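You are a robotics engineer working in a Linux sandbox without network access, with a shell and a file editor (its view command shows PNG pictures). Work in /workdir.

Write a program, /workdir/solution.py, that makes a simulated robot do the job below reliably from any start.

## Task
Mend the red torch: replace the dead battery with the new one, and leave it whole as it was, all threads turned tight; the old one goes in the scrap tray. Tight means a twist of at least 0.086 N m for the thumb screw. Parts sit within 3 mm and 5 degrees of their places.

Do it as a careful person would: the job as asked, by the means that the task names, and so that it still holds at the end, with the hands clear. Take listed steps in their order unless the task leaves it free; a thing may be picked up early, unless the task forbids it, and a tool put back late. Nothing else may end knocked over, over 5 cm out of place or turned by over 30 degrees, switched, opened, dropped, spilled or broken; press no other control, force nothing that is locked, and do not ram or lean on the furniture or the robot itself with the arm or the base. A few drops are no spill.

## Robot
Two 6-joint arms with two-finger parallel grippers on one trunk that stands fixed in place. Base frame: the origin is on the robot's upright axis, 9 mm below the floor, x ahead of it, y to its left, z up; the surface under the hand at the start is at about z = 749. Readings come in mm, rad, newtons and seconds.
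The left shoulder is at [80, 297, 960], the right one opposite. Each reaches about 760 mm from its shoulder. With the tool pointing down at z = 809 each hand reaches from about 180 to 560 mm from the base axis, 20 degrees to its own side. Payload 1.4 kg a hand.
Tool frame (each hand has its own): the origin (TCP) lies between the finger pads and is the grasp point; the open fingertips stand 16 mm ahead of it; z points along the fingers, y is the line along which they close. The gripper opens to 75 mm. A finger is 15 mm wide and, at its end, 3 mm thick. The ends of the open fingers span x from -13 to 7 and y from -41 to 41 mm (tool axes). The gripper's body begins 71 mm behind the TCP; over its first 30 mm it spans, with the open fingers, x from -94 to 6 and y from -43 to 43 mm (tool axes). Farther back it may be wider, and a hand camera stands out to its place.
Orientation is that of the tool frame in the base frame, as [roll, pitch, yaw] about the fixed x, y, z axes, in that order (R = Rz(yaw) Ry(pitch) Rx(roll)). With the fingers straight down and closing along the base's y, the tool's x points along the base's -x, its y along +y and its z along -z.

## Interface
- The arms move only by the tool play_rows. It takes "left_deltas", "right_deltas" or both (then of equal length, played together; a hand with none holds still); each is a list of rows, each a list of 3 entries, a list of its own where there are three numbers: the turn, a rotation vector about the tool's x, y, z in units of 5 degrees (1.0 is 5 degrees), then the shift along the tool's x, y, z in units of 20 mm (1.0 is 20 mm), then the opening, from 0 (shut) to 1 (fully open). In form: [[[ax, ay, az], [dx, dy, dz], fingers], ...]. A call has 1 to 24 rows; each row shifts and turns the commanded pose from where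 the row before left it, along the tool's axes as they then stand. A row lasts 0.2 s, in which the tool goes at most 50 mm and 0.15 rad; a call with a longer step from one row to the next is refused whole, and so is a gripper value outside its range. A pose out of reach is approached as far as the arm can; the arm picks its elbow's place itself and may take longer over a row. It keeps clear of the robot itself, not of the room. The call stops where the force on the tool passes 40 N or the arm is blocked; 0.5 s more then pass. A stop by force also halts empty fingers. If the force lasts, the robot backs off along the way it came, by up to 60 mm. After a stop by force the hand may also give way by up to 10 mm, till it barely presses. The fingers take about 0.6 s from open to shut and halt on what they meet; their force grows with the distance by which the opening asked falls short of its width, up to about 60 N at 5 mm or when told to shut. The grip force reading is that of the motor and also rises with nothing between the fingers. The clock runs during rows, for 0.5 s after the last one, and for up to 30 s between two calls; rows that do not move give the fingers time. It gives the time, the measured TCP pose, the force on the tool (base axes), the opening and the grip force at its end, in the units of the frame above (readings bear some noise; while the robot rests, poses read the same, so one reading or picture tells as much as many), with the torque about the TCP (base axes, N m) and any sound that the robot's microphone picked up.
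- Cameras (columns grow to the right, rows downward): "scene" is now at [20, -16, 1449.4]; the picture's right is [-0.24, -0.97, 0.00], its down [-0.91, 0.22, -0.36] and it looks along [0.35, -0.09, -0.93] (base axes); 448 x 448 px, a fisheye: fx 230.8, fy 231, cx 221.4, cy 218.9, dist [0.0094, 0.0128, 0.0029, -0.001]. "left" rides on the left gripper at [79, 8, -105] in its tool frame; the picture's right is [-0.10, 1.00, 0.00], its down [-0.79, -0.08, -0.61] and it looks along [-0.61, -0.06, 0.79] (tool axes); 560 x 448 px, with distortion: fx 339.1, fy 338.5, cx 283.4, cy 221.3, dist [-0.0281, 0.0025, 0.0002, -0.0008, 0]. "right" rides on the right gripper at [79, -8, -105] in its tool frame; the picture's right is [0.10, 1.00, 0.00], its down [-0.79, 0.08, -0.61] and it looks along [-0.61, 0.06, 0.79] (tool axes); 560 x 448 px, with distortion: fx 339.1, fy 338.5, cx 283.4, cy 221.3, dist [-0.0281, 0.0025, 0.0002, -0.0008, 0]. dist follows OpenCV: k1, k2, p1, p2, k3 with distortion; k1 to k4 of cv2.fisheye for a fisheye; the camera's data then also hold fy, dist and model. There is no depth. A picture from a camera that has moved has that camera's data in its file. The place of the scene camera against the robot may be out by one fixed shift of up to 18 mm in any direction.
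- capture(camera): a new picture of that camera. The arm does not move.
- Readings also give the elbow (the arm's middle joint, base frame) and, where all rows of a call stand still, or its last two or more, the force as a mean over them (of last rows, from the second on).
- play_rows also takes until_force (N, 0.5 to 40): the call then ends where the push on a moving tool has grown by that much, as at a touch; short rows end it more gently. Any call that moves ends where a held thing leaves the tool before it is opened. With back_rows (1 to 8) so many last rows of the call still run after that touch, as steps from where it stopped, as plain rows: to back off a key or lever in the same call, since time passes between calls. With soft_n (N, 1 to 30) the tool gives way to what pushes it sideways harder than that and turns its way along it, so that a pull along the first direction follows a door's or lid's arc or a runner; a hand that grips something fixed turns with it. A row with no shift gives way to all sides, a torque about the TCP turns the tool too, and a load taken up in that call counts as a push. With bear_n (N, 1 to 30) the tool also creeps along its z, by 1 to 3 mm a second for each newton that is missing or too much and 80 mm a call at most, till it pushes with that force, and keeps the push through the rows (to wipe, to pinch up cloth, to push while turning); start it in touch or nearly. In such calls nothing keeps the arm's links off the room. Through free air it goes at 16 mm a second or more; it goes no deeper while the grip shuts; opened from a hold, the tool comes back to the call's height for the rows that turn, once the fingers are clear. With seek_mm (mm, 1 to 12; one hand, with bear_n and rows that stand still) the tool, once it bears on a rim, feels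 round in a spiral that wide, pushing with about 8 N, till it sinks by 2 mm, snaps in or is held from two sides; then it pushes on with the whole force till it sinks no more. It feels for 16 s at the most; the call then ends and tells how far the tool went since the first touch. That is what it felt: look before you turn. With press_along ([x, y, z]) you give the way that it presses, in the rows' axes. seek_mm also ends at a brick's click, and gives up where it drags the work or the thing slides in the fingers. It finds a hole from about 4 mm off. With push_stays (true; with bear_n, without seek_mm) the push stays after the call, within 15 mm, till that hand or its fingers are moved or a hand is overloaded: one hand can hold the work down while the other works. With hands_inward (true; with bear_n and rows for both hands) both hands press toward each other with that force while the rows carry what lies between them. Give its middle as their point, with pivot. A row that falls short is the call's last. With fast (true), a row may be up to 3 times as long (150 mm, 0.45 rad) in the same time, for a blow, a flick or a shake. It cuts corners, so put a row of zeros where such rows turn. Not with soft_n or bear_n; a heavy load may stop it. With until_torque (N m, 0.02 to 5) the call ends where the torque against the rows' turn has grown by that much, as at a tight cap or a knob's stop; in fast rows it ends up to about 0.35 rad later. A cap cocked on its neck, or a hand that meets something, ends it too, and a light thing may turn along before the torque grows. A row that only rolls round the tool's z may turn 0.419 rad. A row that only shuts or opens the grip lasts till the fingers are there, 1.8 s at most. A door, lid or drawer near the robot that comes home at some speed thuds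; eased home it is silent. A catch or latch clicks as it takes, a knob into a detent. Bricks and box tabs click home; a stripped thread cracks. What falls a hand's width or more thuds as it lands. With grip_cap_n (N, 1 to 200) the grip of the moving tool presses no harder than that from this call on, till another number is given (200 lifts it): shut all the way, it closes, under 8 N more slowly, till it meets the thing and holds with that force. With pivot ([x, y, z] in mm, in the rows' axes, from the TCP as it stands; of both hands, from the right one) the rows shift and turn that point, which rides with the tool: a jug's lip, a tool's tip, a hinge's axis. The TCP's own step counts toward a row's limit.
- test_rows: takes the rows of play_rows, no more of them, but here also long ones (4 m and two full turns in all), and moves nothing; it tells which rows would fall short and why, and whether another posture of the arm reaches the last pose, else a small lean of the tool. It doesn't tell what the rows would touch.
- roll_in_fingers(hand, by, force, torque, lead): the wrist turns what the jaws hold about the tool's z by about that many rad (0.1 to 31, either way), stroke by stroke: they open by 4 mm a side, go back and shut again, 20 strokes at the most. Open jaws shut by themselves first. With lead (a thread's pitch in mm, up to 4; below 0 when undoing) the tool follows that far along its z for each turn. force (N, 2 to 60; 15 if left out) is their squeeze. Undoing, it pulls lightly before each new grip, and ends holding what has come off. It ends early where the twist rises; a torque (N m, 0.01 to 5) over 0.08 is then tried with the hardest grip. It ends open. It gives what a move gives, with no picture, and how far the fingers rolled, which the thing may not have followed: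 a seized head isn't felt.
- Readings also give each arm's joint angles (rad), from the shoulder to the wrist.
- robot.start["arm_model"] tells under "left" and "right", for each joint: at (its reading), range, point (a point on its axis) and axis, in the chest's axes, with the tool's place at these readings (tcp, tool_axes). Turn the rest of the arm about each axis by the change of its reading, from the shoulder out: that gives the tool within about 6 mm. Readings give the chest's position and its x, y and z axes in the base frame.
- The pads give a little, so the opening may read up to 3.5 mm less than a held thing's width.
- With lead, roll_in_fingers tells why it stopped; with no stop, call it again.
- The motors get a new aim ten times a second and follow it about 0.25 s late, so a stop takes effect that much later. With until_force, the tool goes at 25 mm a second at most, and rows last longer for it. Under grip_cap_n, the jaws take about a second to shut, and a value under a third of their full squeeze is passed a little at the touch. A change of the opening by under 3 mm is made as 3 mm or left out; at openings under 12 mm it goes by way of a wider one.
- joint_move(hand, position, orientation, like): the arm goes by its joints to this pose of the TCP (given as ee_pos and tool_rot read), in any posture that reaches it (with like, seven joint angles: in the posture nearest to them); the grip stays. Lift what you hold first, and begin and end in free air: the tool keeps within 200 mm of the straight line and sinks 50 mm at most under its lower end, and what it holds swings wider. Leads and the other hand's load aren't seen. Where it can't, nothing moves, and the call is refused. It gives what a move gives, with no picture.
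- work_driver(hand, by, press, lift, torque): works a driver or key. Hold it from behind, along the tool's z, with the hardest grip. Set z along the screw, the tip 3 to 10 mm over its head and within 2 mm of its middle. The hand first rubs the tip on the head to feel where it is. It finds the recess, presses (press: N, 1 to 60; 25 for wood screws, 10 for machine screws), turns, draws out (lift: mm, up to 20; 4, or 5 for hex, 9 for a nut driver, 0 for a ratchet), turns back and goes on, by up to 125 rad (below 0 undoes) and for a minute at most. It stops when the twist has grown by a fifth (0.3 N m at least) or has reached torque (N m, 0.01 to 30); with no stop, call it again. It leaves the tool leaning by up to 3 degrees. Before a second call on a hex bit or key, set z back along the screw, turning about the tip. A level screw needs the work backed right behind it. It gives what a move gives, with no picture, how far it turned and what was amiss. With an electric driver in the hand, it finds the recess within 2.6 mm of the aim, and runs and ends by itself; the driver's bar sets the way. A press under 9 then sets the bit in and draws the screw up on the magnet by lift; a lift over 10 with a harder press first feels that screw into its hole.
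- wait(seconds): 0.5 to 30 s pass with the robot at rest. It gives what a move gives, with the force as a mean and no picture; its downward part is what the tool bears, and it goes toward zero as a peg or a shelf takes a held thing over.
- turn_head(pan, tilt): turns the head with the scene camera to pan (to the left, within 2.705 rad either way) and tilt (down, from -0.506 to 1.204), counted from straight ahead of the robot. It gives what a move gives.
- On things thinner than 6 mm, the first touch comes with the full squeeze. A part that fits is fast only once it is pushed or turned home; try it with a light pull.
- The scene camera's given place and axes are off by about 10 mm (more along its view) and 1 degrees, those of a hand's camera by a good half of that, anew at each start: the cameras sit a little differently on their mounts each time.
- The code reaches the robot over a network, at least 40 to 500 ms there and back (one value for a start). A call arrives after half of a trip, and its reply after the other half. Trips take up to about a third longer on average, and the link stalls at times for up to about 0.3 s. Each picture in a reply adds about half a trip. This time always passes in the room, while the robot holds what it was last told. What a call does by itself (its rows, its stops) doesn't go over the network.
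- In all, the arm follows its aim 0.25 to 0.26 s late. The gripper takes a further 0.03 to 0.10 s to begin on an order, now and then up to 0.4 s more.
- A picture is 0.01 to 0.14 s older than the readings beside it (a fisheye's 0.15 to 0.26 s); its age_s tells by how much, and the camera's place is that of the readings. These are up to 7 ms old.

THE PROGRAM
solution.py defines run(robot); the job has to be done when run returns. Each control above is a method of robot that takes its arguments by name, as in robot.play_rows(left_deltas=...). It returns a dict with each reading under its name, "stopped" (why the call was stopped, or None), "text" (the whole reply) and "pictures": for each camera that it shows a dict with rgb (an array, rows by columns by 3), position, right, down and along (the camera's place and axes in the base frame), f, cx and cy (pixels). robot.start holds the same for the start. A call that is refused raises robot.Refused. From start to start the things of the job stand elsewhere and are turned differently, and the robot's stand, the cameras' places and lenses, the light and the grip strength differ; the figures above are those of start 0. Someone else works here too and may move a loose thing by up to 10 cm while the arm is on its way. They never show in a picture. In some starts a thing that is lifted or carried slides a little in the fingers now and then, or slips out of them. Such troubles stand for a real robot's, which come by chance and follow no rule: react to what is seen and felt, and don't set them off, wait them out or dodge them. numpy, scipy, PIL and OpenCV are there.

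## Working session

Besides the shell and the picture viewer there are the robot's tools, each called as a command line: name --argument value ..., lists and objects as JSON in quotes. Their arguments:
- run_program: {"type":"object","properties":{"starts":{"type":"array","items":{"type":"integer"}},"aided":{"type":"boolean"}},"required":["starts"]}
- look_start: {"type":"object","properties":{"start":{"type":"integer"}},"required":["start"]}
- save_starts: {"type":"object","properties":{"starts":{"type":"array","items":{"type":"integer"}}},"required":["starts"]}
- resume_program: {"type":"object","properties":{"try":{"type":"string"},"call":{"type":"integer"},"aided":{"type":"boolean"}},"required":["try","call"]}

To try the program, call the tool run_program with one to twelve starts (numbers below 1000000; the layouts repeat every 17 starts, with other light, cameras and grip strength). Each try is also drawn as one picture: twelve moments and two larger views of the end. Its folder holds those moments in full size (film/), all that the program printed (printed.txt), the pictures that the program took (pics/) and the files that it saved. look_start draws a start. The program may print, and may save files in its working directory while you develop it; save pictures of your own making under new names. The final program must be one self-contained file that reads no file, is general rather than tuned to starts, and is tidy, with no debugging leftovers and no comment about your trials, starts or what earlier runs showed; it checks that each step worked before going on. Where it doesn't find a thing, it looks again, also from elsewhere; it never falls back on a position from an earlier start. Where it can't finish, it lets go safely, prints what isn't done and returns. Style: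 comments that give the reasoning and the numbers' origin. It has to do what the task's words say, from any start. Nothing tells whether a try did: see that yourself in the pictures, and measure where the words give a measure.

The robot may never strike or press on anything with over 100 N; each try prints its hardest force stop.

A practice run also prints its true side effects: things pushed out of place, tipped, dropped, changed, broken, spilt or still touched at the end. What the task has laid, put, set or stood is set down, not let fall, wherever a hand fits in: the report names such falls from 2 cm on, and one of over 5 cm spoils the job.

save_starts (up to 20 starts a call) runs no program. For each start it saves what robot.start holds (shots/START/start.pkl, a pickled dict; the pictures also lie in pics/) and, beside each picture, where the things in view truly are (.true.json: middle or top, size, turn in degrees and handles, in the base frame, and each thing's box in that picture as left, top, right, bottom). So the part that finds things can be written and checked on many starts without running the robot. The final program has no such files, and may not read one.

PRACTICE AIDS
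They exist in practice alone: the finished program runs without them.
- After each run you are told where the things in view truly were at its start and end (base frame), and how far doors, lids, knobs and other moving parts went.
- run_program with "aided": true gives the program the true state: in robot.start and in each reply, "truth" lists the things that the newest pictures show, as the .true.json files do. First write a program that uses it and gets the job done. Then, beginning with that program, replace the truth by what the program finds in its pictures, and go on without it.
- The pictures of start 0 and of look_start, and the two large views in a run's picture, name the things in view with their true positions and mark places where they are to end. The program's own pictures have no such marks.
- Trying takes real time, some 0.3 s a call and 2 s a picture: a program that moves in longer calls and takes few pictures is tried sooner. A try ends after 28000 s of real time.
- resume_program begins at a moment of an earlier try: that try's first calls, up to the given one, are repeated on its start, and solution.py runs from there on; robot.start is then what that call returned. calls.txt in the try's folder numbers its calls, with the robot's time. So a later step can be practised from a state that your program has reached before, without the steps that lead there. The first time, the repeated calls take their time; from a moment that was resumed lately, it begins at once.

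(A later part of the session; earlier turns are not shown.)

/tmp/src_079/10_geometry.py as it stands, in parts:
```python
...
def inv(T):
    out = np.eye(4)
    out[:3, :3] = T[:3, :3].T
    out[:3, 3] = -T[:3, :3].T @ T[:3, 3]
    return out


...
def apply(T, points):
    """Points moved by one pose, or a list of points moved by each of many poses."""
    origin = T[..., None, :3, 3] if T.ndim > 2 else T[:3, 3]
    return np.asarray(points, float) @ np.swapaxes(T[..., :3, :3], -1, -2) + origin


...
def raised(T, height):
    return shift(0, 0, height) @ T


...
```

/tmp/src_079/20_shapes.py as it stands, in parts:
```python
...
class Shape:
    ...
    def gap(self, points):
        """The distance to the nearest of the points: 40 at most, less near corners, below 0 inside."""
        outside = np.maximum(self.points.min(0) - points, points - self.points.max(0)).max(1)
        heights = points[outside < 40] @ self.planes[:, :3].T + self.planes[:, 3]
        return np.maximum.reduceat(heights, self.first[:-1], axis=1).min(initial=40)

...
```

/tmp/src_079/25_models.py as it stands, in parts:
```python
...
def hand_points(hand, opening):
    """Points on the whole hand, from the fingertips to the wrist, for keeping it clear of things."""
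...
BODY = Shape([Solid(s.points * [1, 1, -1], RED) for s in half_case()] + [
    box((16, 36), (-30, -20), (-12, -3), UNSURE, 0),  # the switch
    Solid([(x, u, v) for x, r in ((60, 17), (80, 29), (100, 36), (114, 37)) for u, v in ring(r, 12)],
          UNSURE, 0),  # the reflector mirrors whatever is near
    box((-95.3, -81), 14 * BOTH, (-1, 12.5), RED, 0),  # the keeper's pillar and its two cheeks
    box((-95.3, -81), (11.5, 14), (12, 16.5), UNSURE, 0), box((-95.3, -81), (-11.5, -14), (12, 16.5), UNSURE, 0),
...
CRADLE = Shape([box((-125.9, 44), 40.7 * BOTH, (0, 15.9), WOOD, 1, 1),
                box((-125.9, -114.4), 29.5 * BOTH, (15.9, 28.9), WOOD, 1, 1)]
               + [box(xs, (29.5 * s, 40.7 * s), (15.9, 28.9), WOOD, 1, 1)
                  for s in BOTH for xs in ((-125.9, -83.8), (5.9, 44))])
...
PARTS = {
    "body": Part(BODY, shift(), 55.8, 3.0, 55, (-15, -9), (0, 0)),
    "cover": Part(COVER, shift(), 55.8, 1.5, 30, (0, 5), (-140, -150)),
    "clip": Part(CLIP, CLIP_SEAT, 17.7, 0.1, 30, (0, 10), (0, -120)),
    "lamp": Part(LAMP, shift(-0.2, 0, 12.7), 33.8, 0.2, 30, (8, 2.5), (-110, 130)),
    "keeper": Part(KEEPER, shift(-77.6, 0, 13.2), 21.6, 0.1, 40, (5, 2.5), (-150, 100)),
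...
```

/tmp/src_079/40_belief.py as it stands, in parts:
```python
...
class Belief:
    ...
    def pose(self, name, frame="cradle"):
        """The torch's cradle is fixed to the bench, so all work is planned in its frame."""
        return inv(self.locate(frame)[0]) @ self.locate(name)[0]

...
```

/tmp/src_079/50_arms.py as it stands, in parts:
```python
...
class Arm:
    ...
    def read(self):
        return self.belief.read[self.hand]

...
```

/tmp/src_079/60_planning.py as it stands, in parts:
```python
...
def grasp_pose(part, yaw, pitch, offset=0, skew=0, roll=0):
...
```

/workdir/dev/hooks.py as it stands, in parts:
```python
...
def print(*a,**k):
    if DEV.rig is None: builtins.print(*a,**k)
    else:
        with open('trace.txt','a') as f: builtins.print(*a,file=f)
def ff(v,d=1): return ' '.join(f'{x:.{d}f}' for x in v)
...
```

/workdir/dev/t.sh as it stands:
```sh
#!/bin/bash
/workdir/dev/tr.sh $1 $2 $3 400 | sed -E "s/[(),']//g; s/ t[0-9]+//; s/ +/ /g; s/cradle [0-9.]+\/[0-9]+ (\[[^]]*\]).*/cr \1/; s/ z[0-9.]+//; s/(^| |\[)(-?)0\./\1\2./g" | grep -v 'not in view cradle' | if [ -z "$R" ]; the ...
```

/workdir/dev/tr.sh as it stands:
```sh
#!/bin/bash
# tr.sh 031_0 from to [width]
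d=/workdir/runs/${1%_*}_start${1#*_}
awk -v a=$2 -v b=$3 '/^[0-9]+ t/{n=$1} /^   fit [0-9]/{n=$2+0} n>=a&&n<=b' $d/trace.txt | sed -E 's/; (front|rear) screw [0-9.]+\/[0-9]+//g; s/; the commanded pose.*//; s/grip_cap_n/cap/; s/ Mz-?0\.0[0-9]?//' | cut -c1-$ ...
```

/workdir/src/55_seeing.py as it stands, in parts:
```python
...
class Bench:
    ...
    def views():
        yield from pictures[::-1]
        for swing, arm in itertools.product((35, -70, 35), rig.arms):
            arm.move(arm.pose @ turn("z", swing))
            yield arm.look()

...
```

run_program --starts '[522,523,524,525,526,529,531,534,536,539,541,542]' --aided true

```text
start 522: the program ran to its end; ended at 612 s after 419 calls; force stops 1, the hardest at 40 N; side effects: wt case tipped; wt case was pushed out of place; wt lamp is still touched; picture: runs/082_start522/film.png
truly, at the start (base frame, mm): new battery middle [619.0, 25.0, 748.0], turned 102.0 degrees; case cover middle [422.0, 137.0, 792.0], turned -46.0 degrees; grip clip middle [431.0, 196.0, 776.0], turned -46.0 degrees; thumb screw middle [340.0, 200.0, 791.0], turned -46.0 degrees; thumb screw middle [439.0, 98.0, 791.0], turned -46.0 degrees; scrap tray top [458.0, -101.0, 737.0], turned -46.0 degrees; torch body middle [422.0, 137.0, 770.0], turned -46.0 degrees; scrap tray middle [458.0, -101.0, 745.0], turned -46.0 degrees; leaflet middle [728.0, 277.0, 866.0], turned -45.0 degrees; brown mailer right lid wing middle [142.0, 526.0, 734.0], turned to 0.0 degrees (shut 90.0, open 0.0)
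truly, at the end (base frame, mm): new battery middle [364.0, 71.0, 761.0], turned -37.0 degrees; side lamp middle [290.0, 41.0, 740.0], turned -42.0 degrees; battery keeper middle [332.0, 100.0, 741.0], turned -37.0 degrees; dead battery middle [457.0, -101.0, 752.0], turned -46.0 degrees; scrap tray top [457.0, -102.0, 737.0], turned -45.0 degrees; torch body middle [382.0, 40.0, 762.0], turned -37.0 degrees; scrap tray middle [457.0, -102.0, 745.0], turned -45.0 degrees
truly, parts that move: brown mailer right lid wing turns from 90 (shut) to 0 (open) degrees: 0 at the start, 0 to 0 on the way, 0 at the end; brown mailer tuck flap turns from 90 (shut) to 0 (open) degrees: -0 at the start, -0 to -0 on the way, -0 at the end; brown mailer lid turns from 90 (shut) to 0 (open) degrees: -0 at the start, -0 to -0 on the way, -0 at the end; brown mailer back wall turns from 90 (shut) to 0 (open) degrees: -0 at the start, -0 to -0 on the way, -0 at the end; brown mailer right inner wall turns from 90 (shut) to 0 (open) degrees: -0 at the start, -0 to -0 on the way, -0 at the end; brown mailer right wall top turns from 90 (shut) to 0 (open) degrees: -0 at the start, -0 to -0 on the way, -0 at the end; brown mailer right outer wall turns from 90 (shut) to 0 (open) degrees: -0 at the start, -0 to -0 on the way, -0 at the end; brown mailer right back ear turns from 90 (shut) to 0 (open) degrees: 0 at the start, 0 to 0 on the way, 0 at the end
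406 the lamp doesn't go in
412 something is in the way under the lamp
415 sed its limit at 40 N (the readings are from after the stop)
419 the left arm is out of reach
FAILED RuntimeError('too many')

start 523: the program ran to its end; ended at 1377 s after 921 calls; force stops 0; side effects: none; picture: runs/082_start523/film.png
truly, at the start (base frame, mm): new battery middle [717.0, 6.0, 753.0], turned 4.0 degrees; case cover middle [478.0, 69.0, 797.0], turned -42.0 degrees; grip clip middle [483.0, 128.0, 781.0], turned -42.0 degrees; thumb screw middle [392.0, 126.0, 796.0], turned -42.0 degrees; scrap tray top [532.0, -166.0, 742.0], turned -42.0 degrees; torch body middle [478.0, 69.0, 775.0], turned -42.0 degrees; scrap tray middle [532.0, -166.0, 750.0], turned -42.0 degrees; brown mailer right lid wing middle [171.0, 437.0, 739.0], turned to 0.0 degrees (shut 90.0, open 0.0)
truly, at the end (base frame, mm): case cover middle [479.0, 68.0, 797.0], turned -42.0 degrees; grip clip middle [484.0, 127.0, 781.0], turned -42.0 degrees; thumb screw middle [393.0, 125.0, 796.0], turned -178.0 degrees; thumb screw middle [499.0, 30.0, 796.0], turned -136.0 degrees; dead battery middle [533.0, -169.0, 757.0], turned -42.0 degrees; scrap tray top [532.0, -166.0, 742.0], turned -42.0 degrees; brown mailer right lid wing middle [171.0, 437.0, 739.0], turned to 0.0 degrees (shut 90.0, open 0.0); brown mailer tuck flap middle [152.0, 558.0, 739.0], turned to -0.0 degrees (shut 90.0, open 0.0); leaflet middle [267.0, 710.0, 870.0], turned -42.0 degrees; brown mailer left lid wing middle [29.0, 563.0, 739.0], turned to 0.0 degrees (shut 90.0, open 0.0); scrap tray middle [532.0, -166.0, 750.0], turned -42.0 degrees; brown mailer left back ear middle [-32.0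, 506.0, 739.0], turned to 0.0 degrees (shut 90.0, open 0.0); brown mailer front wall middle [-64.0, 315.0, 739.0], turned to 0.0 degrees (shut 90.0, open 0.0)
truly, parts that move: brown mailer right lid wing turns from 90 (shut) to 0 (open) degrees: 0 at the start, 0 to 0 on the way, 0 at the end; brown mailer tuck flap turns from 90 (shut) to 0 (open) degrees: -0 at the start, -0 to -0 on the way, -0 at the end; brown mailer lid turns from 90 (shut) to 0 (open) degrees: -0 at the start, -0 to -0 on the way, -0 at the end; brown mailer left lid wing turns from 90 (shut) to 0 (open) degrees: 0 at the start, 0 to 0 on the way, 0 at the end; brown mailer left back ear turns from 90 (shut) to 0 (open) degrees: 0 at the start, 0 to 0 on the way, 0 at the end; brown mailer right inner wall turns from 90 (shut) to 0 (open) degrees: -0 at the start, -0 to -0 on the way, -0 at the end; brown mailer right back ear turns from 90 (shut) to 0 (open) degrees: 0 at the start, 0 to 0 on the way, 0 at the end; brown mailer back wall turns from 90 (shut) to 0 (open) degrees: -0 at the start, -0 to -0 on the way, -0 at the end
206  stopped in row 12 (left hand): the held thing left the tool
486  stopped in row 24 (left hand): the held thing left the tool
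502 the jaws didn't get hold of the cover
521 the jaws didn't get hold of the cover

start 524: the program ran to its end; ended at 1070 s after 636 calls; force stops 0; side effects: none; picture: runs/082_start524/film.png
truly, at the start (base frame, mm): new battery middle [608.0, -30.0, 748.0], turned 146.0 degrees; case cover middle [401.0, 120.0, 792.0], turned -42.0 degrees; grip clip middle [407.0, 180.0, 776.0], turned -42.0 degrees; thumb screw middle [316.0, 178.0, 791.0], turned -42.0 degrees; thumb screw middle [421.0, 83.0, 791.0], turned -42.0 degrees; scrap tray top [453.0, -115.0, 737.0], turned -42.0 degrees; torch body middle [401.0, 120.0, 770.0], turned -42.0 degrees; scrap tray middle [453.0, -115.0, 745.0], turned -42.0 degrees; leaflet middle [631.0, 258.0, 865.0], turned -27.0 degrees
truly, at the end (base frame, mm): case cover middle [401.0, 120.0, 792.0], turned -42.0 degrees; grip clip middle [407.0, 179.0, 776.0], turned -42.0 degrees; thumb screw middle [316.0, 178.0, 791.0], turned -144.0 degrees; thumb screw middle [421.0, 82.0, 791.0], turned 176.0 degrees; dead battery middle [453.0, -115.0, 752.0], turned -42.0 degrees; scrap tray top [453.0, -115.0, 737.0], turned -42.0 degrees; scrap tray middle [453.0, -115.0, 745.0], turned -42.0 degrees; leaflet middle [631.0, 258.0, 865.0], turned -27.0 degrees; torch body middle [402.0, 120.0, 770.0], turned -42.0 degrees; brown mailer lid middle [28.0, 555.0, 734.0], turned to -0.0 degrees (shut 90.0, open 0.0); leaflet middle [197.0, 764.0, 865.0], turned -42.0 degrees; brown mailer back wall middle [-27.0, 495.0, 734.0], turned to -0.0 degrees (shut 90.0, open 0.0)
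truly, parts that move: brown mailer tuck flap turns from 90 (shut) to 0 (open) degrees: -0 at the start, -0 to -0 on the way, -0 at the end; brown mailer lid turns from 90 (shut) to 0 (open) degrees: -0 at the start, -0 to -0 on the way, -0 at the end; brown mailer back wall turns from 90 (shut) to 0 (open) degrees: -0 at the start, -0 to -0 on the way, -0 at the end; brown mailer right lid wing turns from 90 (shut) to 0 (open) degrees: 0 at the start, 0 to 0 on the way, 0 at the end; brown mailer right inner wall turns from 90 (shut) to 0 (open) degrees: -0 at the start, -0 to -0 on the way, -0 at the end; brown mailer front wall turns from 90 (shut) to 0 (open) degrees: 0 at the start, 0 to 0 on the way, 0 at the end; brown mailer left lid wing turns from 90 (shut) to 0 (open) degrees: 0 at the start, 0 to 0 on the way, 0 at the end; brown mailer left back ear turns from 90 (shut) to 0 (open) degrees: 0 at the start, 0 to 0 on the way, 0 at the end
351 the lamp isn't on its seat

start 525: the program ran to its end; ended at 1145 s after 844 calls; force stops 0; side effects: none; picture: runs/082_start525/film.png
truly, at the start (base frame, mm): new battery middle [661.0, -97.0, 759.0], turned -56.0 degrees; case cover middle [505.0, 65.0, 804.0], turned -39.0 degrees; grip clip middle [507.0, 125.0, 788.0], turned -39.0 degrees; thumb screw middle [417.0, 118.0, 803.0], turned -39.0 degrees; thumb screw middle [527.0, 29.0, 803.0], turned -39.0 degrees; scrap tray top [570.0, -167.0, 748.0], turned -39.0 degrees; torch body middle [505.0, 65.0, 781.0], turned -39.0 degrees; scrap tray middle [570.0, -167.0, 757.0], turned -39.0 degrees; brown mailer right lid wing middle [182.0, 418.0, 746.0], turned to 0.0 degrees (shut 90.0, open 0.0); leaflet middle [721.0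, 173.0, 877.0], turned -29.0 degrees
truly, at the end (base frame, mm): case cover middle [505.0, 65.0, 804.0], turned -39.0 degrees; grip clip middle [507.0, 125.0, 788.0], turned -39.0 degrees; thumb screw middle [417.0, 118.0, 803.0], turned -173.0 degrees; thumb screw middle [527.0, 29.0, 803.0], turned 16.0 degrees; dead battery middle [570.0, -170.0, 764.0], turned -39.0 degrees; scrap tray top [570.0, -167.0, 748.0], turned -39.0 degrees; brown mailer right lid wing middle [182.0, 418.0, 746.0], turned to 0.0 degrees (shut 90.0, open 0.0); brown mailer tuck flap middle [156.0, 538.0, 746.0], turned to -0.0 degrees (shut 90.0, open 0.0); leaflet middle [265.0, 696.0, 877.0], turned -39.0 degrees; brown mailer left lid wing middle [34.0, 538.0, 746.0], turned to 0.0 degrees (shut 90.0, open 0.0); scrap tray middle [570.0, -167.0, 757.0], turned -39.0 degrees; brown mailer front wall middle [-48.0, 286.0, 746.0], turned to 0.0 degrees (shut 90.0, open 0.0)
truly, parts that move: brown mailer right lid wing turns from 90 (shut) to 0 (open) degrees: 0 at the start, 0 to 0 on the way, 0 at the end; brown mailer tuck flap turns from 90 (shut) to 0 (open) degrees: -0 at the start, -0 to -0 on the way, -0 at the end; brown mailer lid turns from 90 (shut) to 0 (open) degrees: -0 at the start, -0 to -0 on the way, -0 at the end; brown mailer left lid wing turns from 90 (shut) to 0 (open) degrees: 0 at the start, 0 to 0 on the way, 0 at the end; brown mailer front wall turns from 90 (shut) to 0 (open) degrees: 0 at the start, 0 to 0 on the way, 0 at the end; brown mailer right back ear turns from 90 (shut) to 0 (open) degrees: 0 at the start, 0 to 0 on the way, 0 at the end; brown mailer right inner wall turns from 90 (shut) to 0 (open) degrees: -0 at the start, -0 to -0 on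 the way, -0 at the end; brown mailer right wall top turns from 90 (shut) to 0 (open) degrees: -0 at the start, -0 to -0 on the way, -0 at the end

start 526: the program ran to its end; ended at 902 s after 640 calls; force stops 0; side effects: none; picture: runs/082_start526/film.png
truly, at the start (base frame, mm): new battery middle [642.0, 160.0, 751.0], turned 121.0 degrees; case cover middle [450.0, 148.0, 796.0], turned -38.0 degrees; grip clip middle [452.0, 208.0, 779.0], turned -38.0 degrees; thumb screw middle [361.0, 200.0, 795.0], turned -38.0 degrees; thumb screw middle [473.0, 112.0, 795.0], turned -38.0 degrees; scrap tray top [518.0, -83.0, 740.0], turned -38.0 degrees; torch body middle [450.0, 148.0, 773.0], turned -38.0 degrees; scrap tray middle [518.0, -83.0, 749.0], turned -38.0 degrees; leaflet middle [612.0, 400.0, 869.0], turned -42.0 degrees
truly, at the end (base frame, mm): case cover middle [450.0, 148.0, 796.0], turned -38.0 degrees; grip clip middle [451.0, 208.0, 779.0], turned -39.0 degrees; thumb screw middle [361.0, 200.0, 795.0], turned -170.0 degrees; thumb screw middle [472.0, 112.0, 795.0], turned -68.0 degrees; dead battery middle [518.0, -84.0, 755.0], turned -39.0 degrees; scrap tray top [518.0, -83.0, 740.0], turned -38.0 degrees; brown mailer right lid wing middle [122.0, 497.0, 738.0], turned to 0.0 degrees (shut 90.0, open 0.0); leaflet middle [612.0, 400.0, 869.0], turned -42.0 degrees; brown mailer tuck flap middle [95.0, 617.0, 738.0], turned to -0.0 degrees (shut 90.0, open 0.0); brown mailer lid middle [47.0, 556.0, 738.0], turned to -0.0 degrees (shut 90.0, open 0.0); torch body middle [450.0, 148.0, 773.0], turned -38.0 degrees; brown mailer back wall middle [-3.0, 492.0, 738.0], turned to -0.0 degrees (shut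 90.0, open 0.0); leaflet middle [201.0, 776.0, 869.0], turned -38.0 degrees; brown mailer middle [-54.0, 427.0, 738.0], turned -38.0 degrees
truly, parts that move: brown mailer tuck flap turns from 90 (shut) to 0 (open) degrees: -0 at the start, -0 to -0 on the way, -0 at the end; brown mailer lid turns from 90 (shut) to 0 (open) degrees: -0 at the start, -0 to -0 on the way, -0 at the end; brown mailer back wall turns from 90 (shut) to 0 (open) degrees: -0 at the start, -0 to -0 on the way, -0 at the end; brown mailer right lid wing turns from 90 (shut) to 0 (open) degrees: 0 at the start, 0 to 0 on the way, 0 at the end; brown mailer right inner wall turns from 90 (shut) to 0 (open) degrees: -0 at the start, -0 to -0 on the way, -0 at the end; brown mailer right back ear turns from 90 (shut) to 0 (open) degrees: 0 at the start, 0 to 0 on the way, 0 at the end; brown mailer front wall turns from 90 (shut) to 0 (open) degrees: 0 at the start, 0 to 0 on the way, 0 at the end; brown mailer left lid wing turns from 90 (shut) to 0 (open) degrees: 0 at the start, 0 to 0 on the way, 0 at the end

start 529: the program ran to its end; ended at 1056 s after 734 calls; force stops 0; side effects: none; picture: runs/082_start529/film.png
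truly, at the start (base frame, mm): new battery middle [685.0, -13.0, 748.0], turned -2.0 degrees; case cover middle [500.0, 73.0, 792.0], turned -41.0 degrees; grip clip middle [504.0, 133.0, 776.0], turned -41.0 degrees; thumb screw middle [414.0, 130.0, 791.0], turned -41.0 degrees; scrap tray top [555.0, -161.0, 737.0], turned -41.0 degrees; torch body middle [500.0, 73.0, 770.0], turned -41.0 degrees; scrap tray middle [555.0, -161.0, 745.0], turned -41.0 degrees; brown mailer right lid wing middle [191.0, 439.0, 734.0], turned to 0.0 degrees (shut 90.0, open 0.0)
truly, at the end (base frame, mm): case cover middle [500.0, 73.0, 792.0], turned -41.0 degrees; grip clip middle [504.0, 133.0, 776.0], turned -41.0 degrees; thumb screw middle [520.0, 36.0, 791.0], turned -43.0 degrees; dead battery middle [555.0, -165.0, 752.0], turned -41.0 degrees; scrap tray top [555.0, -161.0, 737.0], turned -41.0 degrees; brown mailer right lid wing middle [191.0, 439.0, 734.0], turned to 0.0 degrees (shut 90.0, open 0.0); brown mailer tuck flap middle [171.0, 561.0, 734.0], turned to -0.0 degrees (shut 90.0, open 0.0); leaflet middle [285.0, 714.0, 866.0], turned -41.0 degrees; brown mailer left lid wing middle [48.0, 565.0, 734.0], turned to 0.0 degrees (shut 90.0, open 0.0); scrap tray middle [555.0, -161.0, 745.0], turned -41.0 degrees; brown mailer front wall middle [-44.0, 317.0, 734.0], turned to 0.0 degrees (shut 90.0, open 0.0); brown mailer left outer wall middle [-75.0, 455.0, 734.0], turned to -0.0 degrees (shut 90.0, open 0.0)
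truly, parts that move: brown mailer right lid wing turns from 90 (shut) to 0 (open) degrees: 0 at the start, 0 to 0 on the way, 0 at the end; brown mailer tuck flap turns from 90 (shut) to 0 (open) degrees: -0 at the start, -0 to -0 on the way, -0 at the end; brown mailer lid turns from 90 (shut) to 0 (open) degrees: -0 at the start, -0 to -0 on the way, -0 at the end; brown mailer left lid wing turns from 90 (shut) to 0 (open) degrees: 0 at the start, 0 to 0 on the way, 0 at the end; brown mailer front wall turns from 90 (shut) to 0 (open) degrees: 0 at the start, 0 to 0 on the way, 0 at the end; brown mailer right inner wall turns from 90 (shut) to 0 (open) degrees: -0 at the start, -0 to -0 on the way, -0 at the end; brown mailer right wall top turns from 90 (shut) to 0 (open) degrees: -0 at the start, -0 to -0 on the way, -0 at the end; brown mailer right outer wall turns from 90 (shut) to 0 (open) degrees: -0 at the start, -0 to -0 on the way, -0 at the end

start 531: the program ran to its end; ended at 1067 s after 735 calls; force stops 0; side effects: none; picture: runs/082_start531/film.png
truly, at the start (base frame, mm): new battery middle [650.0, -77.0, 762.0], turned 52.0 degrees; case cover middle [490.0, 64.0, 806.0], turned -46.0 degrees; grip clip middle [500.0, 123.0, 790.0], turned -46.0 degrees; thumb screw middle [409.0, 127.0, 805.0], turned -46.0 degrees; thumb screw middle [507.0, 25.0, 805.0], turned -46.0 degrees; scrap tray top [525.0, -174.0, 751.0], turned -46.0 degrees; torch body middle [490.0, 64.0, 784.0], turned -46.0 degrees; brown mailer right inner wall middle [156.0, 277.0, 748.0], turned to -0.0 degrees (shut 90.0, open 0.0); scrap tray middle [525.0, -174.0, 759.0], turned -46.0 degrees; brown mailer right lid wing middle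 [213.0, 455.0, 748.0], turned to 0.0 degrees (shut 90.0, open 0.0)
truly, at the end (base frame, mm): case cover middle [490.0, 64.0, 806.0], turned -46.0 degrees; grip clip middle [499.0, 123.0, 790.0], turned -46.0 degrees; thumb screw middle [409.0, 127.0, 805.0], turned -146.0 degrees; thumb screw middle [507.0, 25.0, 805.0], turned -52.0 degrees; dead battery middle [525.0, -176.0, 766.0], turned -46.0 degrees; scrap tray top [525.0, -174.0, 751.0], turned -46.0 degrees; brown mailer right lid wing middle [213.0, 455.0, 748.0], turned to 0.0 degrees (shut 90.0, open 0.0); brown mailer tuck flap middle [203.0, 577.0, 748.0], turned to -0.0 degrees (shut 90.0, open 0.0); brown mailer lid middle [147.0, 524.0, 748.0], turned to -0.0 degrees (shut 90.0, open 0.0); brown mailer right inner wall middle [156.0, 277.0, 748.0], turned to -0.0 degrees (shut 90.0, open 0.0); leaflet middle [331.0, 720.0, 880.0], turned -46.0 degrees; brown mailer left back ear middle [17.0, 540.0, 748.0], turned to 0.0 degrees (shut 90.0, open 0.0); scrap tray middle [525.0, -174.0, 759.0], turned -46.0 degrees; brown mailer left outer wall middle [-51.0, 493.0, 748.0], turned to -0.0 degrees (shut 90.0, open 0.0)
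truly, parts that move: brown mailer right inner wall turns from 90 (shut) to 0 (open) degrees: -0 at the start, -0 to -0 on the way, -0 at the end; brown mailer right lid wing turns from 90 (shut) to 0 (open) degrees: 0 at the start, 0 to 0 on the way, 0 at the end; brown mailer lid turns from 90 (shut) to 0 (open) degrees: -0 at the start, -0 to -0 on the way, -0 at the end; brown mailer back wall turns from 90 (shut) to 0 (open) degrees: -0 at the start, -0 to -0 on the way, -0 at the end; brown mailer left lid wing turns from 90 (shut) to 0 (open) degrees: 0 at the start, 0 to 0 on the way, 0 at the end; brown mailer left back ear turns from 90 (shut) to 0 (open) degrees: 0 at the start, 0 to 0 on the way, 0 at the end; brown mailer left outer wall turns from 90 (shut) to 0 (open) degrees: -0 at the start, -0 to -0 on the way, -0 at the end; brown mailer tuck flap turns from 90 (shut) to 0 (open) degrees: -0 at the start, -0 to -0 on the way, -0 at the end

start 534: the program ran to its end; ended at 1003 s after 703 calls; force stops 0; side effects: none; picture: runs/082_start534/film.png
truly, at the start (base frame, mm): new battery middle [569.0, -100.0, 760.0], turned -81.0 degrees; case cover middle [427.0, 72.0, 805.0], turned -45.0 degrees; grip clip middle [436.0, 131.0, 789.0], turned -45.0 degrees; thumb screw middle [345.0, 134.0, 804.0], turned -45.0 degrees; thumb screw middle [445.0, 33.0, 804.0], turned -45.0 degrees; scrap tray top [465.0, -166.0, 749.0], turned -45.0 degrees; torch body middle [427.0, 72.0, 782.0], turned -45.0 degrees; scrap tray middle [465.0, -166.0, 758.0], turned -45.0 degrees; leaflet middle [616.0, 268.0, 878.0], turned -57.0 degrees
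truly, at the end (base frame, mm): case cover middle [427.0, 72.0, 805.0], turned -45.0 degrees; grip clip middle [435.0, 131.0, 789.0], turned -45.0 degrees; thumb screw middle [345.0, 134.0, 804.0], turned 179.0 degrees; thumb screw middle [444.0, 33.0, 804.0], turned -108.0 degrees; dead battery middle [466.0, -166.0, 764.0], turned -46.0 degrees; scrap tray top [465.0, -166.0, 749.0], turned -46.0 degrees; brown mailer tuck flap middle [134.0, 582.0, 747.0], turned to -0.0 degrees (shut 90.0, open 0.0); brown mailer lid middle [79.0, 527.0, 747.0], turned to -0.0 degrees (shut 90.0, open 0.0); leaflet middle [260.0, 726.0, 878.0], turned -45.0 degrees; brown mailer back wall middle [21.0, 470.0, 747.0], turned to -0.0 degrees (shut 90.0, open 0.0); leaflet middle [616.0, 268.0, 878.0], turned -57.0 degrees; scrap tray middle [465.0, -166.0, 758.0], turned -46.0 degrees; brown mailer left lid wing middle [12.0, 595.0, 747.0], turned to 0.0 degrees (shut 90.0, open 0.0); brown mailer middle [-38.0, 412.0, 747.0], turned -45.0 degrees; torch body middle [426.0, 72.0, 782.0], turned -45.0 degrees; brown mailer left back ear middle [-52.0, 542.0, 747.0], turned to 0.0 degrees (shut 90.0, open 0.0)
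truly, parts that move: brown mailer tuck flap turns from 90 (shut) to 0 (open) degrees: -0 at the start, -0 to -0 on the way, -0 at the end; brown mailer lid turns from 90 (shut) to 0 (open) degrees: -0 at the start, -0 to -0 on the way, -0 at the end; brown mailer back wall turns from 90 (shut) to 0 (open) degrees: -0 at the start, -0 to -0 on the way, -0 at the end; brown mailer left lid wing turns from 90 (shut) to 0 (open) degrees: 0 at the start, 0 to 0 on the way, 0 at the end; brown mailer right lid wing turns from 90 (shut) to 0 (open) degrees: 0 at the start, 0 to 0 on the way, 0 at the end; brown mailer left back ear turns from 90 (shut) to 0 (open) degrees: 0 at the start, 0 to 0 on the way, 0 at the end; brown mailer right inner wall turns from 90 (shut) to 0 (open) degrees: -0 at the start, -0 to -0 on the way, -0 at the end; brown mailer right back ear turns from 90 (shut) to 0 (open) degrees: 0 at the start, 0 to 0 on the way, 0 at the end
287  stopped in row 3 (right hand): the held thing left the tool

start 536: the program ran to its end; ended at 1062 s after 712 calls; force stops 0; side effects: none; picture: runs/082_start536/film.png
truly, at the start (base frame, mm): new battery middle [628.0, -94.0, 760.0], turned 80.0 degrees; case cover middle [468.0, 95.0, 805.0], turned -51.0 degrees; grip clip middle [483.0, 153.0, 789.0], turned -51.0 degrees; thumb screw middle [393.0, 165.0, 804.0], turned -51.0 degrees; thumb screw middle [482.0, 55.0, 804.0], turned -51.0 degrees; scrap tray top [484.0, -145.0, 749.0], turned -51.0 degrees; scrap tray middle [484.0, -145.0, 758.0], turned -51.0 degrees; torch body middle [468.0, 95.0, 782.0], turned -51.0 degrees; brown mailer right inner wall middle [153.0, 335.0, 747.0], turned to -0.0 degrees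 (shut 90.0, open 0.0); brown mailer right lid wing middle [224.0, 507.0, 747.0], turned to 0.0 degrees (shut 90.0, open 0.0); leaflet middle [677.0, 292.0, 878.0], turned -37.0 degrees
truly, at the end (base frame, mm): case cover middle [468.0, 95.0, 805.0], turned -51.0 degrees; grip clip middle [482.0, 153.0, 789.0], turned -51.0 degrees; thumb screw middle [482.0, 55.0, 804.0], turned -124.0 degrees; dead battery middle [483.0, -147.0, 764.0], turned -50.0 degrees; scrap tray top [484.0, -145.0, 749.0], turned -51.0 degrees; brown mailer right lid wing middle [224.0, 507.0, 747.0], turned to 0.0 degrees (shut 90.0, open 0.0); brown mailer right inner wall middle [153.0, 335.0, 747.0], turned to -0.0 degrees (shut 90.0, open 0.0); brown mailer lid middle [164.0, 581.0, 747.0], turned to -0.0 degrees (shut 90.0, open 0.0); brown mailer tuck flap middle [225.0, 630.0, 747.0], turned to -0.0 degrees (shut 90.0, open 0.0); brown mailer back wall middle [101.0, 530.0, 747.0], turned to -0.0 degrees (shut 90.0, open 0.0); scrap tray middle [484.0, -145.0, 758.0], turned -51.0 degrees; brown mailer middle [37.0, 477.0, 747.0], turned -51.0 degrees; leaflet middle [363.0, 762.0, 878.0], turned -51.0 degrees; leaflet middle [677.0, 292.0, 878.0], turned -37.0 degrees; brown mailer left outer wall middle [-36.0, 566.0, 747.0], turned to -0.0 degrees (shut 90.0, open 0.0); torch body middle [468.0, 95.0, 782.0], turned -51.0 degrees
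truly, parts that move: brown mailer right inner wall turns from 90 (shut) to 0 (open) degrees: -0 at the start, -0 to -0 on the way, -0 at the end; brown mailer right lid wing turns from 90 (shut) to 0 (open) degrees: 0 at the start, 0 to 0 on the way, 0 at the end; brown mailer lid turns from 90 (shut) to 0 (open) degrees: -0 at the start, -0 to -0 on the way, -0 at the end; brown mailer tuck flap turns from 90 (shut) to 0 (open) degrees: -0 at the start, -0 to -0 on the way, -0 at the end; brown mailer back wall turns from 90 (shut) to 0 (open) degrees: -0 at the start, -0 to -0 on the way, -0 at the end; brown mailer left back ear turns from 90 (shut) to 0 (open) degrees: 0 at the start, 0 to 0 on the way, 0 at the end; brown mailer right wall top turns from 90 (shut) to 0 (open) degrees: -0 at the start, -0 to -0 on the way, -0 at the end; brown mailer right outer wall turns from 90 (shut) to 0 (open) degrees: -0 at the start, -0 to -0 on the way, -0 at the end

start 539: the program ran to its end; ended at 1128 s after 675 calls; force stops 0; side effects: none; picture: runs/082_start539/film.png
truly, at the start (base frame, mm): new battery middle [619.0, 25.0, 747.0], turned 102.0 degrees; case cover middle [422.0, 137.0, 791.0], turned -46.0 degrees; grip clip middle [431.0, 196.0, 775.0], turned -46.0 degrees; thumb screw middle [340.0, 200.0, 790.0], turned -46.0 degrees; thumb screw middle [439.0, 98.0, 790.0], turned -46.0 degrees; scrap tray top [458.0, -101.0, 736.0], turned -46.0 degrees; torch body middle [422.0, 137.0, 769.0], turned -46.0 degrees; scrap tray middle [458.0, -101.0, 744.0], turned -46.0 degrees; leaflet middle [728.0, 277.0, 865.0], turned -45.0 degrees
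truly, at the end (base frame, mm): case cover middle [421.0, 137.0, 791.0], turned -46.0 degrees; grip clip middle [430.0, 196.0, 775.0], turned -46.0 degrees; thumb screw middle [438.0, 98.0, 790.0], turned -159.0 degrees; dead battery middle [456.0, -99.0, 751.0], turned -46.0 degrees; scrap tray top [458.0, -101.0, 736.0], turned -46.0 degrees; brown mailer right lid wing middle [142.0, 526.0, 733.0], turned to 0.0 degrees (shut 90.0, open 0.0); scrap tray middle [458.0, -101.0, 744.0], turned -46.0 degrees; brown mailer lid middle [76.0, 595.0, 733.0], turned to -0.0 degrees (shut 90.0, open 0.0); torch body middle [421.0, 137.0, 769.0], turned -46.0 degrees; brown mailer back wall middle [18.0, 538.0, 733.0], turned to -0.0 degrees (shut 90.0, open 0.0); leaflet middle [258.0, 792.0, 865.0], turned -46.0 degrees; brown mailer middle [-42.0, 480.0, 733.0], turned -46.0 degrees
truly, parts that move: brown mailer right lid wing turns from 90 (shut) to 0 (open) degrees: 0 at the start, 0 to 0 on the way, 0 at the end; brown mailer tuck flap turns from 90 (shut) to 0 (open) degrees: -0 at the start, -0 to -0 on the way, -0 at the end; brown mailer lid turns from 90 (shut) to 0 (open) degrees: -0 at the start, -0 to -0 on the way, -0 at the end; brown mailer back wall turns from 90 (shut) to 0 (open) degrees: -0 at the start, -0 to -0 on the way, -0 at the end; brown mailer right inner wall turns from 90 (shut) to 0 (open) degrees: -0 at the start, -0 to -0 on the way, -0 at the end; brown mailer right wall top turns from 90 (shut) to 0 (open) degrees: -0 at the start, -0 to -0 on the way, -0 at the end; brown mailer right outer wall turns from 90 (shut) to 0 (open) degrees: -0 at the start, -0 to -0 on the way, -0 at the end; brown mailer right back ear turns from 90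 (shut) to 0 (open) degrees: 0 at the start, 0 to 0 on the way, 0 at the end
166 m stopped in row 7 (left hand): the held thing left the tool

start 541: the program ran to its end; ended at 1083 s after 711 calls; force stops 0; side effects: none; picture: runs/082_start541/film.png
truly, at the start (base frame, mm): new battery middle [679.0, -26.0, 761.0], turned 146.0 degrees; case cover middle [472.0, 124.0, 805.0], turned -42.0 degrees; grip clip middle [477.0, 183.0, 789.0], turned -42.0 degrees; thumb screw middle [387.0, 182.0, 804.0], turned -42.0 degrees; thumb screw middle [492.0, 86.0, 804.0], turned -42.0 degrees; scrap tray top [524.0, -111.0, 750.0], turned -42.0 degrees; torch body middle [472.0, 124.0, 783.0], turned -42.0 degrees; scrap tray middle [524.0, -111.0, 758.0], turned -42.0 degrees; brown mailer right lid wing middle [169.0, 495.0, 747.0], turned to 0.0 degrees (shut 90.0, open 0.0)
truly, at the end (base frame, mm): case cover middle [472.0, 124.0, 805.0], turned -42.0 degrees; grip clip middle [477.0, 183.0, 789.0], turned -42.0 degrees; thumb screw middle [386.0, 181.0, 804.0], turned -173.0 degrees; thumb screw middle [491.0, 86.0, 804.0], turned -24.0 degrees; dead battery middle [522.0, -111.0, 765.0], turned -42.0 degrees; scrap tray top [524.0, -111.0, 750.0], turned -42.0 degrees; brown mailer right lid wing middle [169.0, 495.0, 747.0], turned to 0.0 degrees (shut 90.0, open 0.0); brown mailer lid middle [98.0, 559.0, 747.0], turned to -0.0 degrees (shut 90.0, open 0.0); brown mailer tuck flap middle [151.0, 616.0, 747.0], turned to -0.0 degrees (shut 90.0, open 0.0); brown mailer back wall middle [44.0, 499.0, 747.0], turned to -0.0 degrees (shut 90.0, open 0.0); leaflet middle [268.0, 767.0, 878.0], turned -42.0 degrees; brown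 mailer middle [-12.0, 437.0, 747.0], turned -42.0 degrees; torch body middle [471.0, 124.0, 783.0], turned -42.0 degrees; brown mailer left lid wing middle [28.0, 622.0, 747.0], turned to 0.0 degrees (shut 90.0, open 0.0); scrap tray middle [524.0, -111.0, 758.0], turned -42.0 degrees; brown mailer left back ear middle [-33.0, 566.0, 747.0], turned to 0.0 degrees (shut 90.0, open 0.0)
truly, parts that move: brown mailer right lid wing turns from 90 (shut) to 0 (open) degrees: 0 at the start, 0 to 0 on the way, 0 at the end; brown mailer lid turns from 90 (shut) to 0 (open) degrees: -0 at the start, -0 to -0 on the way, -0 at the end; brown mailer tuck flap turns from 90 (shut) to 0 (open) degrees: -0 at the start, -0 to -0 on the way, -0 at the end; brown mailer back wall turns from 90 (shut) to 0 (open) degrees: -0 at the start, -0 to -0 on the way, -0 at the end; brown mailer left lid wing turns from 90 (shut) to 0 (open) degrees: 0 at the start, 0 to 0 on the way, 0 at the end; brown mailer left back ear turns from 90 (shut) to 0 (open) degrees: 0 at the start, 0 to 0 on the way, 0 at the end; brown mailer front wall turns from 90 (shut) to 0 (open) degrees: 0 at the start, 0 to 0 on the way, 0 at the end; brown mailer right inner wall turns from 90 (shut) to 0 (open) degrees: -0 at the start, -0 to -0 on the way, -0 at the end

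start 542: the program ran to its end; ended at 1285 s after 852 calls; force stops 0; side effects: none; picture: runs/082_start542/film.png
truly, at the start (base frame, mm): new battery middle [661.0, -97.0, 763.0], turned -56.0 degrees; case cover middle [505.0, 65.0, 808.0], turned -39.0 degrees; grip clip middle [507.0, 125.0, 792.0], turned -39.0 degrees; thumb screw middle [417.0, 118.0, 807.0], turned -39.0 degrees; scrap tray top [570.0, -167.0, 752.0], turned -39.0 degrees; torch body middle [505.0, 65.0, 785.0], turned -39.0 degrees; scrap tray middle [570.0, -167.0, 761.0], turned -39.0 degrees; brown mailer right lid wing middle [182.0, 418.0, 750.0], turned to 0.0 degrees (shut 90.0, open 0.0); brown mailer front wall middle [-48.0, 286.0, 750.0], turned to 0.0 degrees (shut 90.0, open 0.0); brown mailer lid middle [108.0, 478.0, 750.0], turned to -0.0 degrees (shut 90.0, open 0.0); leaflet middle [721.0, 173.0, 881.0], turned -29.0 degrees
truly, at the end (base frame, mm): case cover middle [505.0, 65.0, 808.0], turned -39.0 degrees; grip clip middle [507.0, 125.0, 792.0], turned -39.0 degrees; thumb screw middle [416.0, 118.0, 807.0], turned -170.0 degrees; thumb screw middle [527.0, 29.0, 807.0], turned -86.0 degrees; dead battery middle [567.0, -168.0, 768.0], turned -39.0 degrees; scrap tray top [570.0, -167.0, 752.0], turned -39.0 degrees; brown mailer right lid wing middle [182.0, 418.0, 750.0], turned to 0.0 degrees (shut 90.0, open 0.0); brown mailer tuck flap middle [156.0, 538.0, 750.0], turned to -0.0 degrees (shut 90.0, open 0.0); leaflet middle [265.0, 696.0, 881.0], turned -39.0 degrees; brown mailer left lid wing middle [34.0, 538.0, 750.0], turned to 0.0 degrees (shut 90.0, open 0.0); scrap tray middle [570.0, -167.0, 761.0], turned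 -39.0 degrees; brown mailer front wall middle [-48.0, 286.0, 750.0], turned to 0.0 degrees (shut 90.0, open 0.0)
truly, parts that move: brown mailer right lid wing turns from 90 (shut) to 0 (open) degrees: 0 at the start, 0 to 0 on the way, 0 at the end; brown mailer front wall turns from 90 (shut) to 0 (open) degrees: 0 at the start, 0 to 0 on the way, 0 at the end; brown mailer lid turns from 90 (shut) to 0 (open) degrees: -0 at the start, -0 to -0 on the way, -0 at the end; brown mailer tuck flap turns from 90 (shut) to 0 (open) degrees: -0 at the start, -0 to -0 on the way, -0 at the end; brown mailer left lid wing turns from 90 (shut) to 0 (open) degrees: 0 at the start, 0 to 0 on the way, 0 at the end; brown mailer right inner wall turns from 90 (shut) to 0 (open) degrees: -0 at the start, -0 to -0 on the way, -0 at the end; brown mailer right wall top turns from 90 (shut) to 0 (open) degrees: -0 at the start, -0 to -0 on the way, -0 at the end; brown mailer right outer wall turns from 90 (shut) to 0 (open) degrees: -0 at the start, -0 to -0 on the way, -0 at the end
433 m stopped in row 6 (left hand): the held thing left the tool
555 m stopped in row 5 (left hand): the held thing left the tool
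```

```bash
cd /workdir; grep -a SNAP runs/082_start522/trace.txt | tail -8; n=$(grep -a "SNAP [0-9]* 9 " runs/082_start522/trace.txt | awk '{print $3}'); dev/t.sh 082_522 $((n-4)) $((n+34)) 130
```

```text
== SNAP 253 7 dead battery in the scrap tray (498 s)
== SNAP 308 8 new battery (576 s)
== SNAP 345 9 keeper on (620 s)
== SNAP 406 trouble (727 s)
== SNAP 412 trouble (749 s)
== SNAP 415 trouble (762 s)
== SNAP 419 trouble (773 s)
== SNAP 419 end (773 s)
341 L4 tip[-82.7 -2.1 61.8] push[-.0 .3 -17.8] o14.3 g0 
342 L4 tip[-82.5 -2.6 60.5] push[-.0 .2 -22.1] o14.3 g0 {heard: snap}
343 L6 tip[-81.0 -.1 73.0] push[-.1 -.0 -.5] o14.3 g0 
344 L2 tip[-81.9 -.0 103.0] push[-.0 .2 -.5] o50.4 g0 
 fit 345l .94 cr [-.3 .3 .1 -.0 -.0 .0]
 fit 345l .90 keeper .90/80 [.2 .0 .3 -.1 .0 -.0]
 > off seat keeper True .2 -.0 .2 .0 -.0 -.0
== SNAP 345 9 keeper on 620 s
 > plan lamp left 0 0 0 0 0 30 4 0 0
346 L7 tip[-92.3 149.3 40.1] push[-.0 -.1 .7] o63.3 g0 
 fit 347l .84 cr [.4 .2 -.6 .1 -.0 .0]
 fit 347l .07 NO lamp .07/184 [-.0 -2.3 -.1 -.0 .0 -.2]
 spot lamp .36 [-69 252 0 1 l0]
348 L7 tip[-126.7 130.2 138.3] push[.1 -.0 -.9] Mz-0.11 o75.0 g0 
 fit 349l .90 body .90/196 [-.2 1.4 .1 -.8 .4 .2]
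 fit 349l .90 cr [-.0 1.4 -.7 .2 .1 .2]
 spot lamp 1.01 [-30 82 -1 4 l0]
 fit 349l .98 lamp .98/85 [-.4 -.0 -.2 -.0 .1 .2]
 > plan lamp left 0 24 0 0 0 36 4 0 0
350 L8 tip[-21.4 82.6 44.7] push[.3 .1 -.8] o63.0 g0 
 fit 351l .80 cr [-1.1 -1.3 .9 -.2 .0 -.2]
 fit 351l .98 lamp .98/149 [.6 -.4 -.5 .0 .3 .1]
352 L2 tip[-22.4 82.4 14.9] push[.0 .0 .1] o63.0 g0 
 fit 353l .35 NO cr [-.5 -.4 -.1 .1 -.1 -.1]
 fit 353l .52 NO cr [-1.5 -.4 .1 .2 -.3 -.3]
 fit 353l .94 lamp .94/178 [.2 .4 -.4 -.0 -.3 .1]
354 L2 tip[-21.6 82.9 2.9] push[.0 -.1 .1] o63.0 g0 
355 L2 cap=30 tip[-22.3 73.9 1.4] push[-.1 1.0 .2] o33.3 g29 
356 L3 tip[-24.7 69.9 57.2] push[.0 .5 1.1] o33.3 g28 
357 L5 tip[12.1 2.8 88.6] push[-.0 -.2 -.5] o33.3 g29 
 fit 358l .29 NO cr [-.1 -.9 -.3 -.1 .1 .1]
 fit 358l .30 NO cr [-.2 -.9 -.4 -.2 .7 .2]
 fit 358l .13 NO lamp .43/118 [-1.7 .1 -.7 .0 -.7 -.1]
 fit 358l .19 NO lamp .57/121 [-2.5 .1 -.4 .5 -.5 -.7]
 fit 358l .13 NO lamp .43/118 [-1.7 .1 -.7 .0 -.7 -.1]
359 L2 tip[16.3 2.3 78.2] push[.7 .0 -3.4] o33.3 g29 
360 L1 tip[15.8 3.5 78.2] push[.7 .0 -3.5] o33.3 g28 
361 L1 tip[16.0 3.0 78.1] push[.6 .0 -3.4] o33.3 g28 
362 L1 tip[15.8 3.2 78.0] push[.6 .1 -3.4] o33.3 g29 
 fit 363l .27 NO cr [-.1 -.9 -.6 -.1 .1 .1]
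 fit 363l .29 NO cr [-.2 -.9 -.5 .7 .6 .4]
 fit 363l .32 NO lamp .42/118 [-1.7 .1 -.8 .0 -.9 -.1]
 fit 363l .37 NO lamp .49/114 [-2.8 .2 -.3 .9 -.7 -.3]
 fit 363l .32 NO lamp .42/118 [-1.7 .1 -.8 .0 -.9 -.1]
364 L1 tip[15.9 3.0 77.7] push[1.2 .2 -4.5] o33.3 g28 
365 L1 tip[16.2 2.3 77.6] push[1.2 .1 -4.4] o33.3 g28 
366 L1 tip[16.3 2.2 77.4] push[1.3 .2 -4.3] o33.3 g28 
367 L1 tip[16.5 2.2 77.5] push[.9 .2 -4.1] o33.3 g28 
 > hover 6.1 1.1 21.0 .5 -1.6 -.1
368 L1 tip[16.4 2.3 77.4] push[.6 .1 -3.0] o33.3 g28 
369 L1 tip[15.9 3.0 77.5] push[.3 .0 -2.9] o33.3 g28 
370 L1 tip[16.0 2.6 77.4] push[.3 .1 -2.9] o33.3 g28 
371 L1 tip[15.9 3.0 77.5] push[.3 .1 -2.9] o33.3 g28 
 fit 372l .28 NO cr [-.4 -1.0 -.9 -.1 .1 .0]
 fit 372l .29 NO cr [-1.0 -1.0 -1.1 .3 .9 .2]
 fit 372l .24 NO lamp .40/118 [-1.7 .0 -.7 .0 -.6 -.1]
 fit 372l .27 NO lamp .47/118 [-1.9 .0 -1.5 .6 -10.2 -.3]
 fit 372l .24 NO lamp .40/118 [-1.7 .0 -.7 .0 -.6 -.1]
373 L1 tip[16.2 2.4 77.0] push[.8 .2 -3.8] o33.3 g28 
374 L1 tip[16.1 2.9 76.9] push[.8 .2 -3.8] o33.0 g28 
375 L1 tip[16.3 2.6 76.9] push[.7 .2 -3.7] o33.0 g28 
376 L1 tip[16.2 2.4 76.8] push[.5 .1 -3.6] Mz-0.1 o33.0 g28 
 > hover 5.8 1.3 20.3 .5 -1.8 .0
377 L3 tip[16.4 2.5 76.5] push[2.6 .5 -8.3] o33.0 g28 
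 > down 20.05
378 L24 tip[16.7 2.7 77.7] push[-.9 -.5 -.4] o33.0 g28 
379 L3 tip[17.2 2.2 76.5] push[2.7 .3 -8.2] Mz-0.13 o33.0 g28 
 > rubbed 20.04
```

```bash
cd /workdir && python3 - <<'E'
import cv2,numpy as np
ims=[cv2.resize(cv2.imread(f'runs/082_start522/fit_0{n}.jpg'),(500,400),interpolation=cv2.INTER_AREA) for n in (351,353,358)]
cv2.imwrite('/tmp/a.png',np.hstack(ims))
E
cat > /tmp/q.py <<'E'
exec(open('/workdir/dev/lib.py').read())
for v in views('082_522',(351,353,358,372)):
    b=v.b
    for t in v.truth:
        if t['name'] in('torch body','side lamp'): builtins.print(v.i,t['name'],ff(apply(inv(b.value['cradle']),np.array(t['centre'])),0),t['yaw'],t['tilt'])
v=views('082_522',(353,))[0];b=v.b
T=b.pose('lamp')@grasp_pose(PARTS['lamp'],0,24)
for o in (63,50,44,34):
    H=hand_points('left',o)
    builtins.print(o,[(h,round(BODY.gap(apply(inv(b.pose('body'))@raised(T,h),H))),round(CRADLE.gap(apply(raised(T,h),H)))) for h in (0,10,20,30,40,50)])
E
python3 /tmp/q.py; sed -n '/^def see/,/^def find_torch/p' src/55_seeing.py
```

```text
351 side lamp -25 80 2 -42.0 0
351 torch body 9 13 34 -46.0 0
353 side lamp -25 80 1 -42.0 0
353 torch body 9 13 34 -46.0 0
358 side lamp 7 1 89 -46.0 0
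358 torch body 14 -10 60 -50.0 90
372 side lamp 12 2 78 -46.0 2
372 torch body 16 -10 60 -50.0 90
63 [(0, 4, 4), (10, 4, 6), (20, 5, 7), (30, 5, 15), (40, 6, 20), (50, 12, 27)]
50 [(0, -1, 11), (10, 0, 12), (20, -2, 13), (30, -2, 15), (40, 2, 20), (50, 12, 27)]
44 [(0, -3, 11), (10, -2, 14), (20, -2, 16), (30, -3, 16), (40, 2, 21), (50, 12, 27)]
34 [(0, -3, 16), (10, -2, 19), (20, -2, 21), (30, -3, 21), (40, 2, 22), (50, 12, 27)]
def see(arm, knocked=False):
    """Takes a picture and fits the torch and what is fixed to the bench to it."""
    belief, picture = arm.belief, arm.look()
    if knocked:
        guesses = [belief.pose("body")] + [shift(x, 0, SPLIT) for x in range(0, 90, 14)]
        belief.refit(picture, "body", guesses, spread([5, 2, 1], [2, 1, 2]))
    names = ["cradle", "block", "body"]
    names += [name for name in ("cover", "clip", *SCREWS) if belief.rides_on(name, ["body"])]
    if belief.fit(picture, names) < 0.45:
        # In a posture unlike those seen so far the arm may be further off than the filter expects.
        before = belief.cov.copy()
        belief.loosen(arm.hand, spread(6, 1))
        if belief.fit(picture, names, 0.55) < 0.55:
            belief.cov = before
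    return picture


def jolted(belief):
    """The torch lies loose in its cradle: a touch can slide it along, or roll it a little."""
    x, doubt = belief.pose("body")[0, 3], spread([2, 1, 0.1], [0.8, 0.1, 0.6])
    if x < 20:  # its tail is between the cradle's cheeks
        belief.put("body", shift(x, 0, SPLIT), doubt, "cradle")
    else:
        belief.loosen("body", doubt)


def rest_pose(arm):
    """The arm drawn in and swung away from the other one, as far as the wall allows."""
    yaws = yaw_of(arm.base) + SIDE[arm.hand] * np.arange(25, -31, -5)
    poses = np.array([shift(*arm.shoulder[:2], 240) @ turn("z", yaw) @ shift(275) @ pointing(0, 15) for yaw in yaws])
    return poses[np.minimum(arm.room(poses), 8).argmax()]


def rest(arm):
    if norm((arm.pose - rest_pose(arm))[:3, 3]) > 40:
        arm.travel(rest_pose(arm), None if arm.held else FULL_OPENING)


def go(arm, T, jaws=None):
    """Travels with the other arm out of the way."""
    rest(arm.rig.other(arm))
    arm.travel(T, jaws)


def add_torch(belief):
    add(belief, "body", BODY, shift(0, 0, SPLIT), spread([1, 1, 0.1], [0.5, 0.1, 0.5]))
    for name in ("cover", "lamp", "keeper", "dead battery"):
        add(belief, name, PARTS[name].shape, PARTS[name].seat, SEATED, "body")
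    add(belief, "clip", CLIP, CLIP_SEAT, spread(0.3, 0.3), "cover")
    for name, T in SCREWS.items():
        add(belief, name, SCREW, T, spread(0.2, 0.1), "cover")
    # The block for the screws belongs to the same fixture as the cradle. The pictures have to bear this out.
    add(belief, "block", BLOCK, shift(-209.5, 95, 0), spread([2, 2, 0.2], [0.1, 0.1, 1]))


def find_torch(rig):
```

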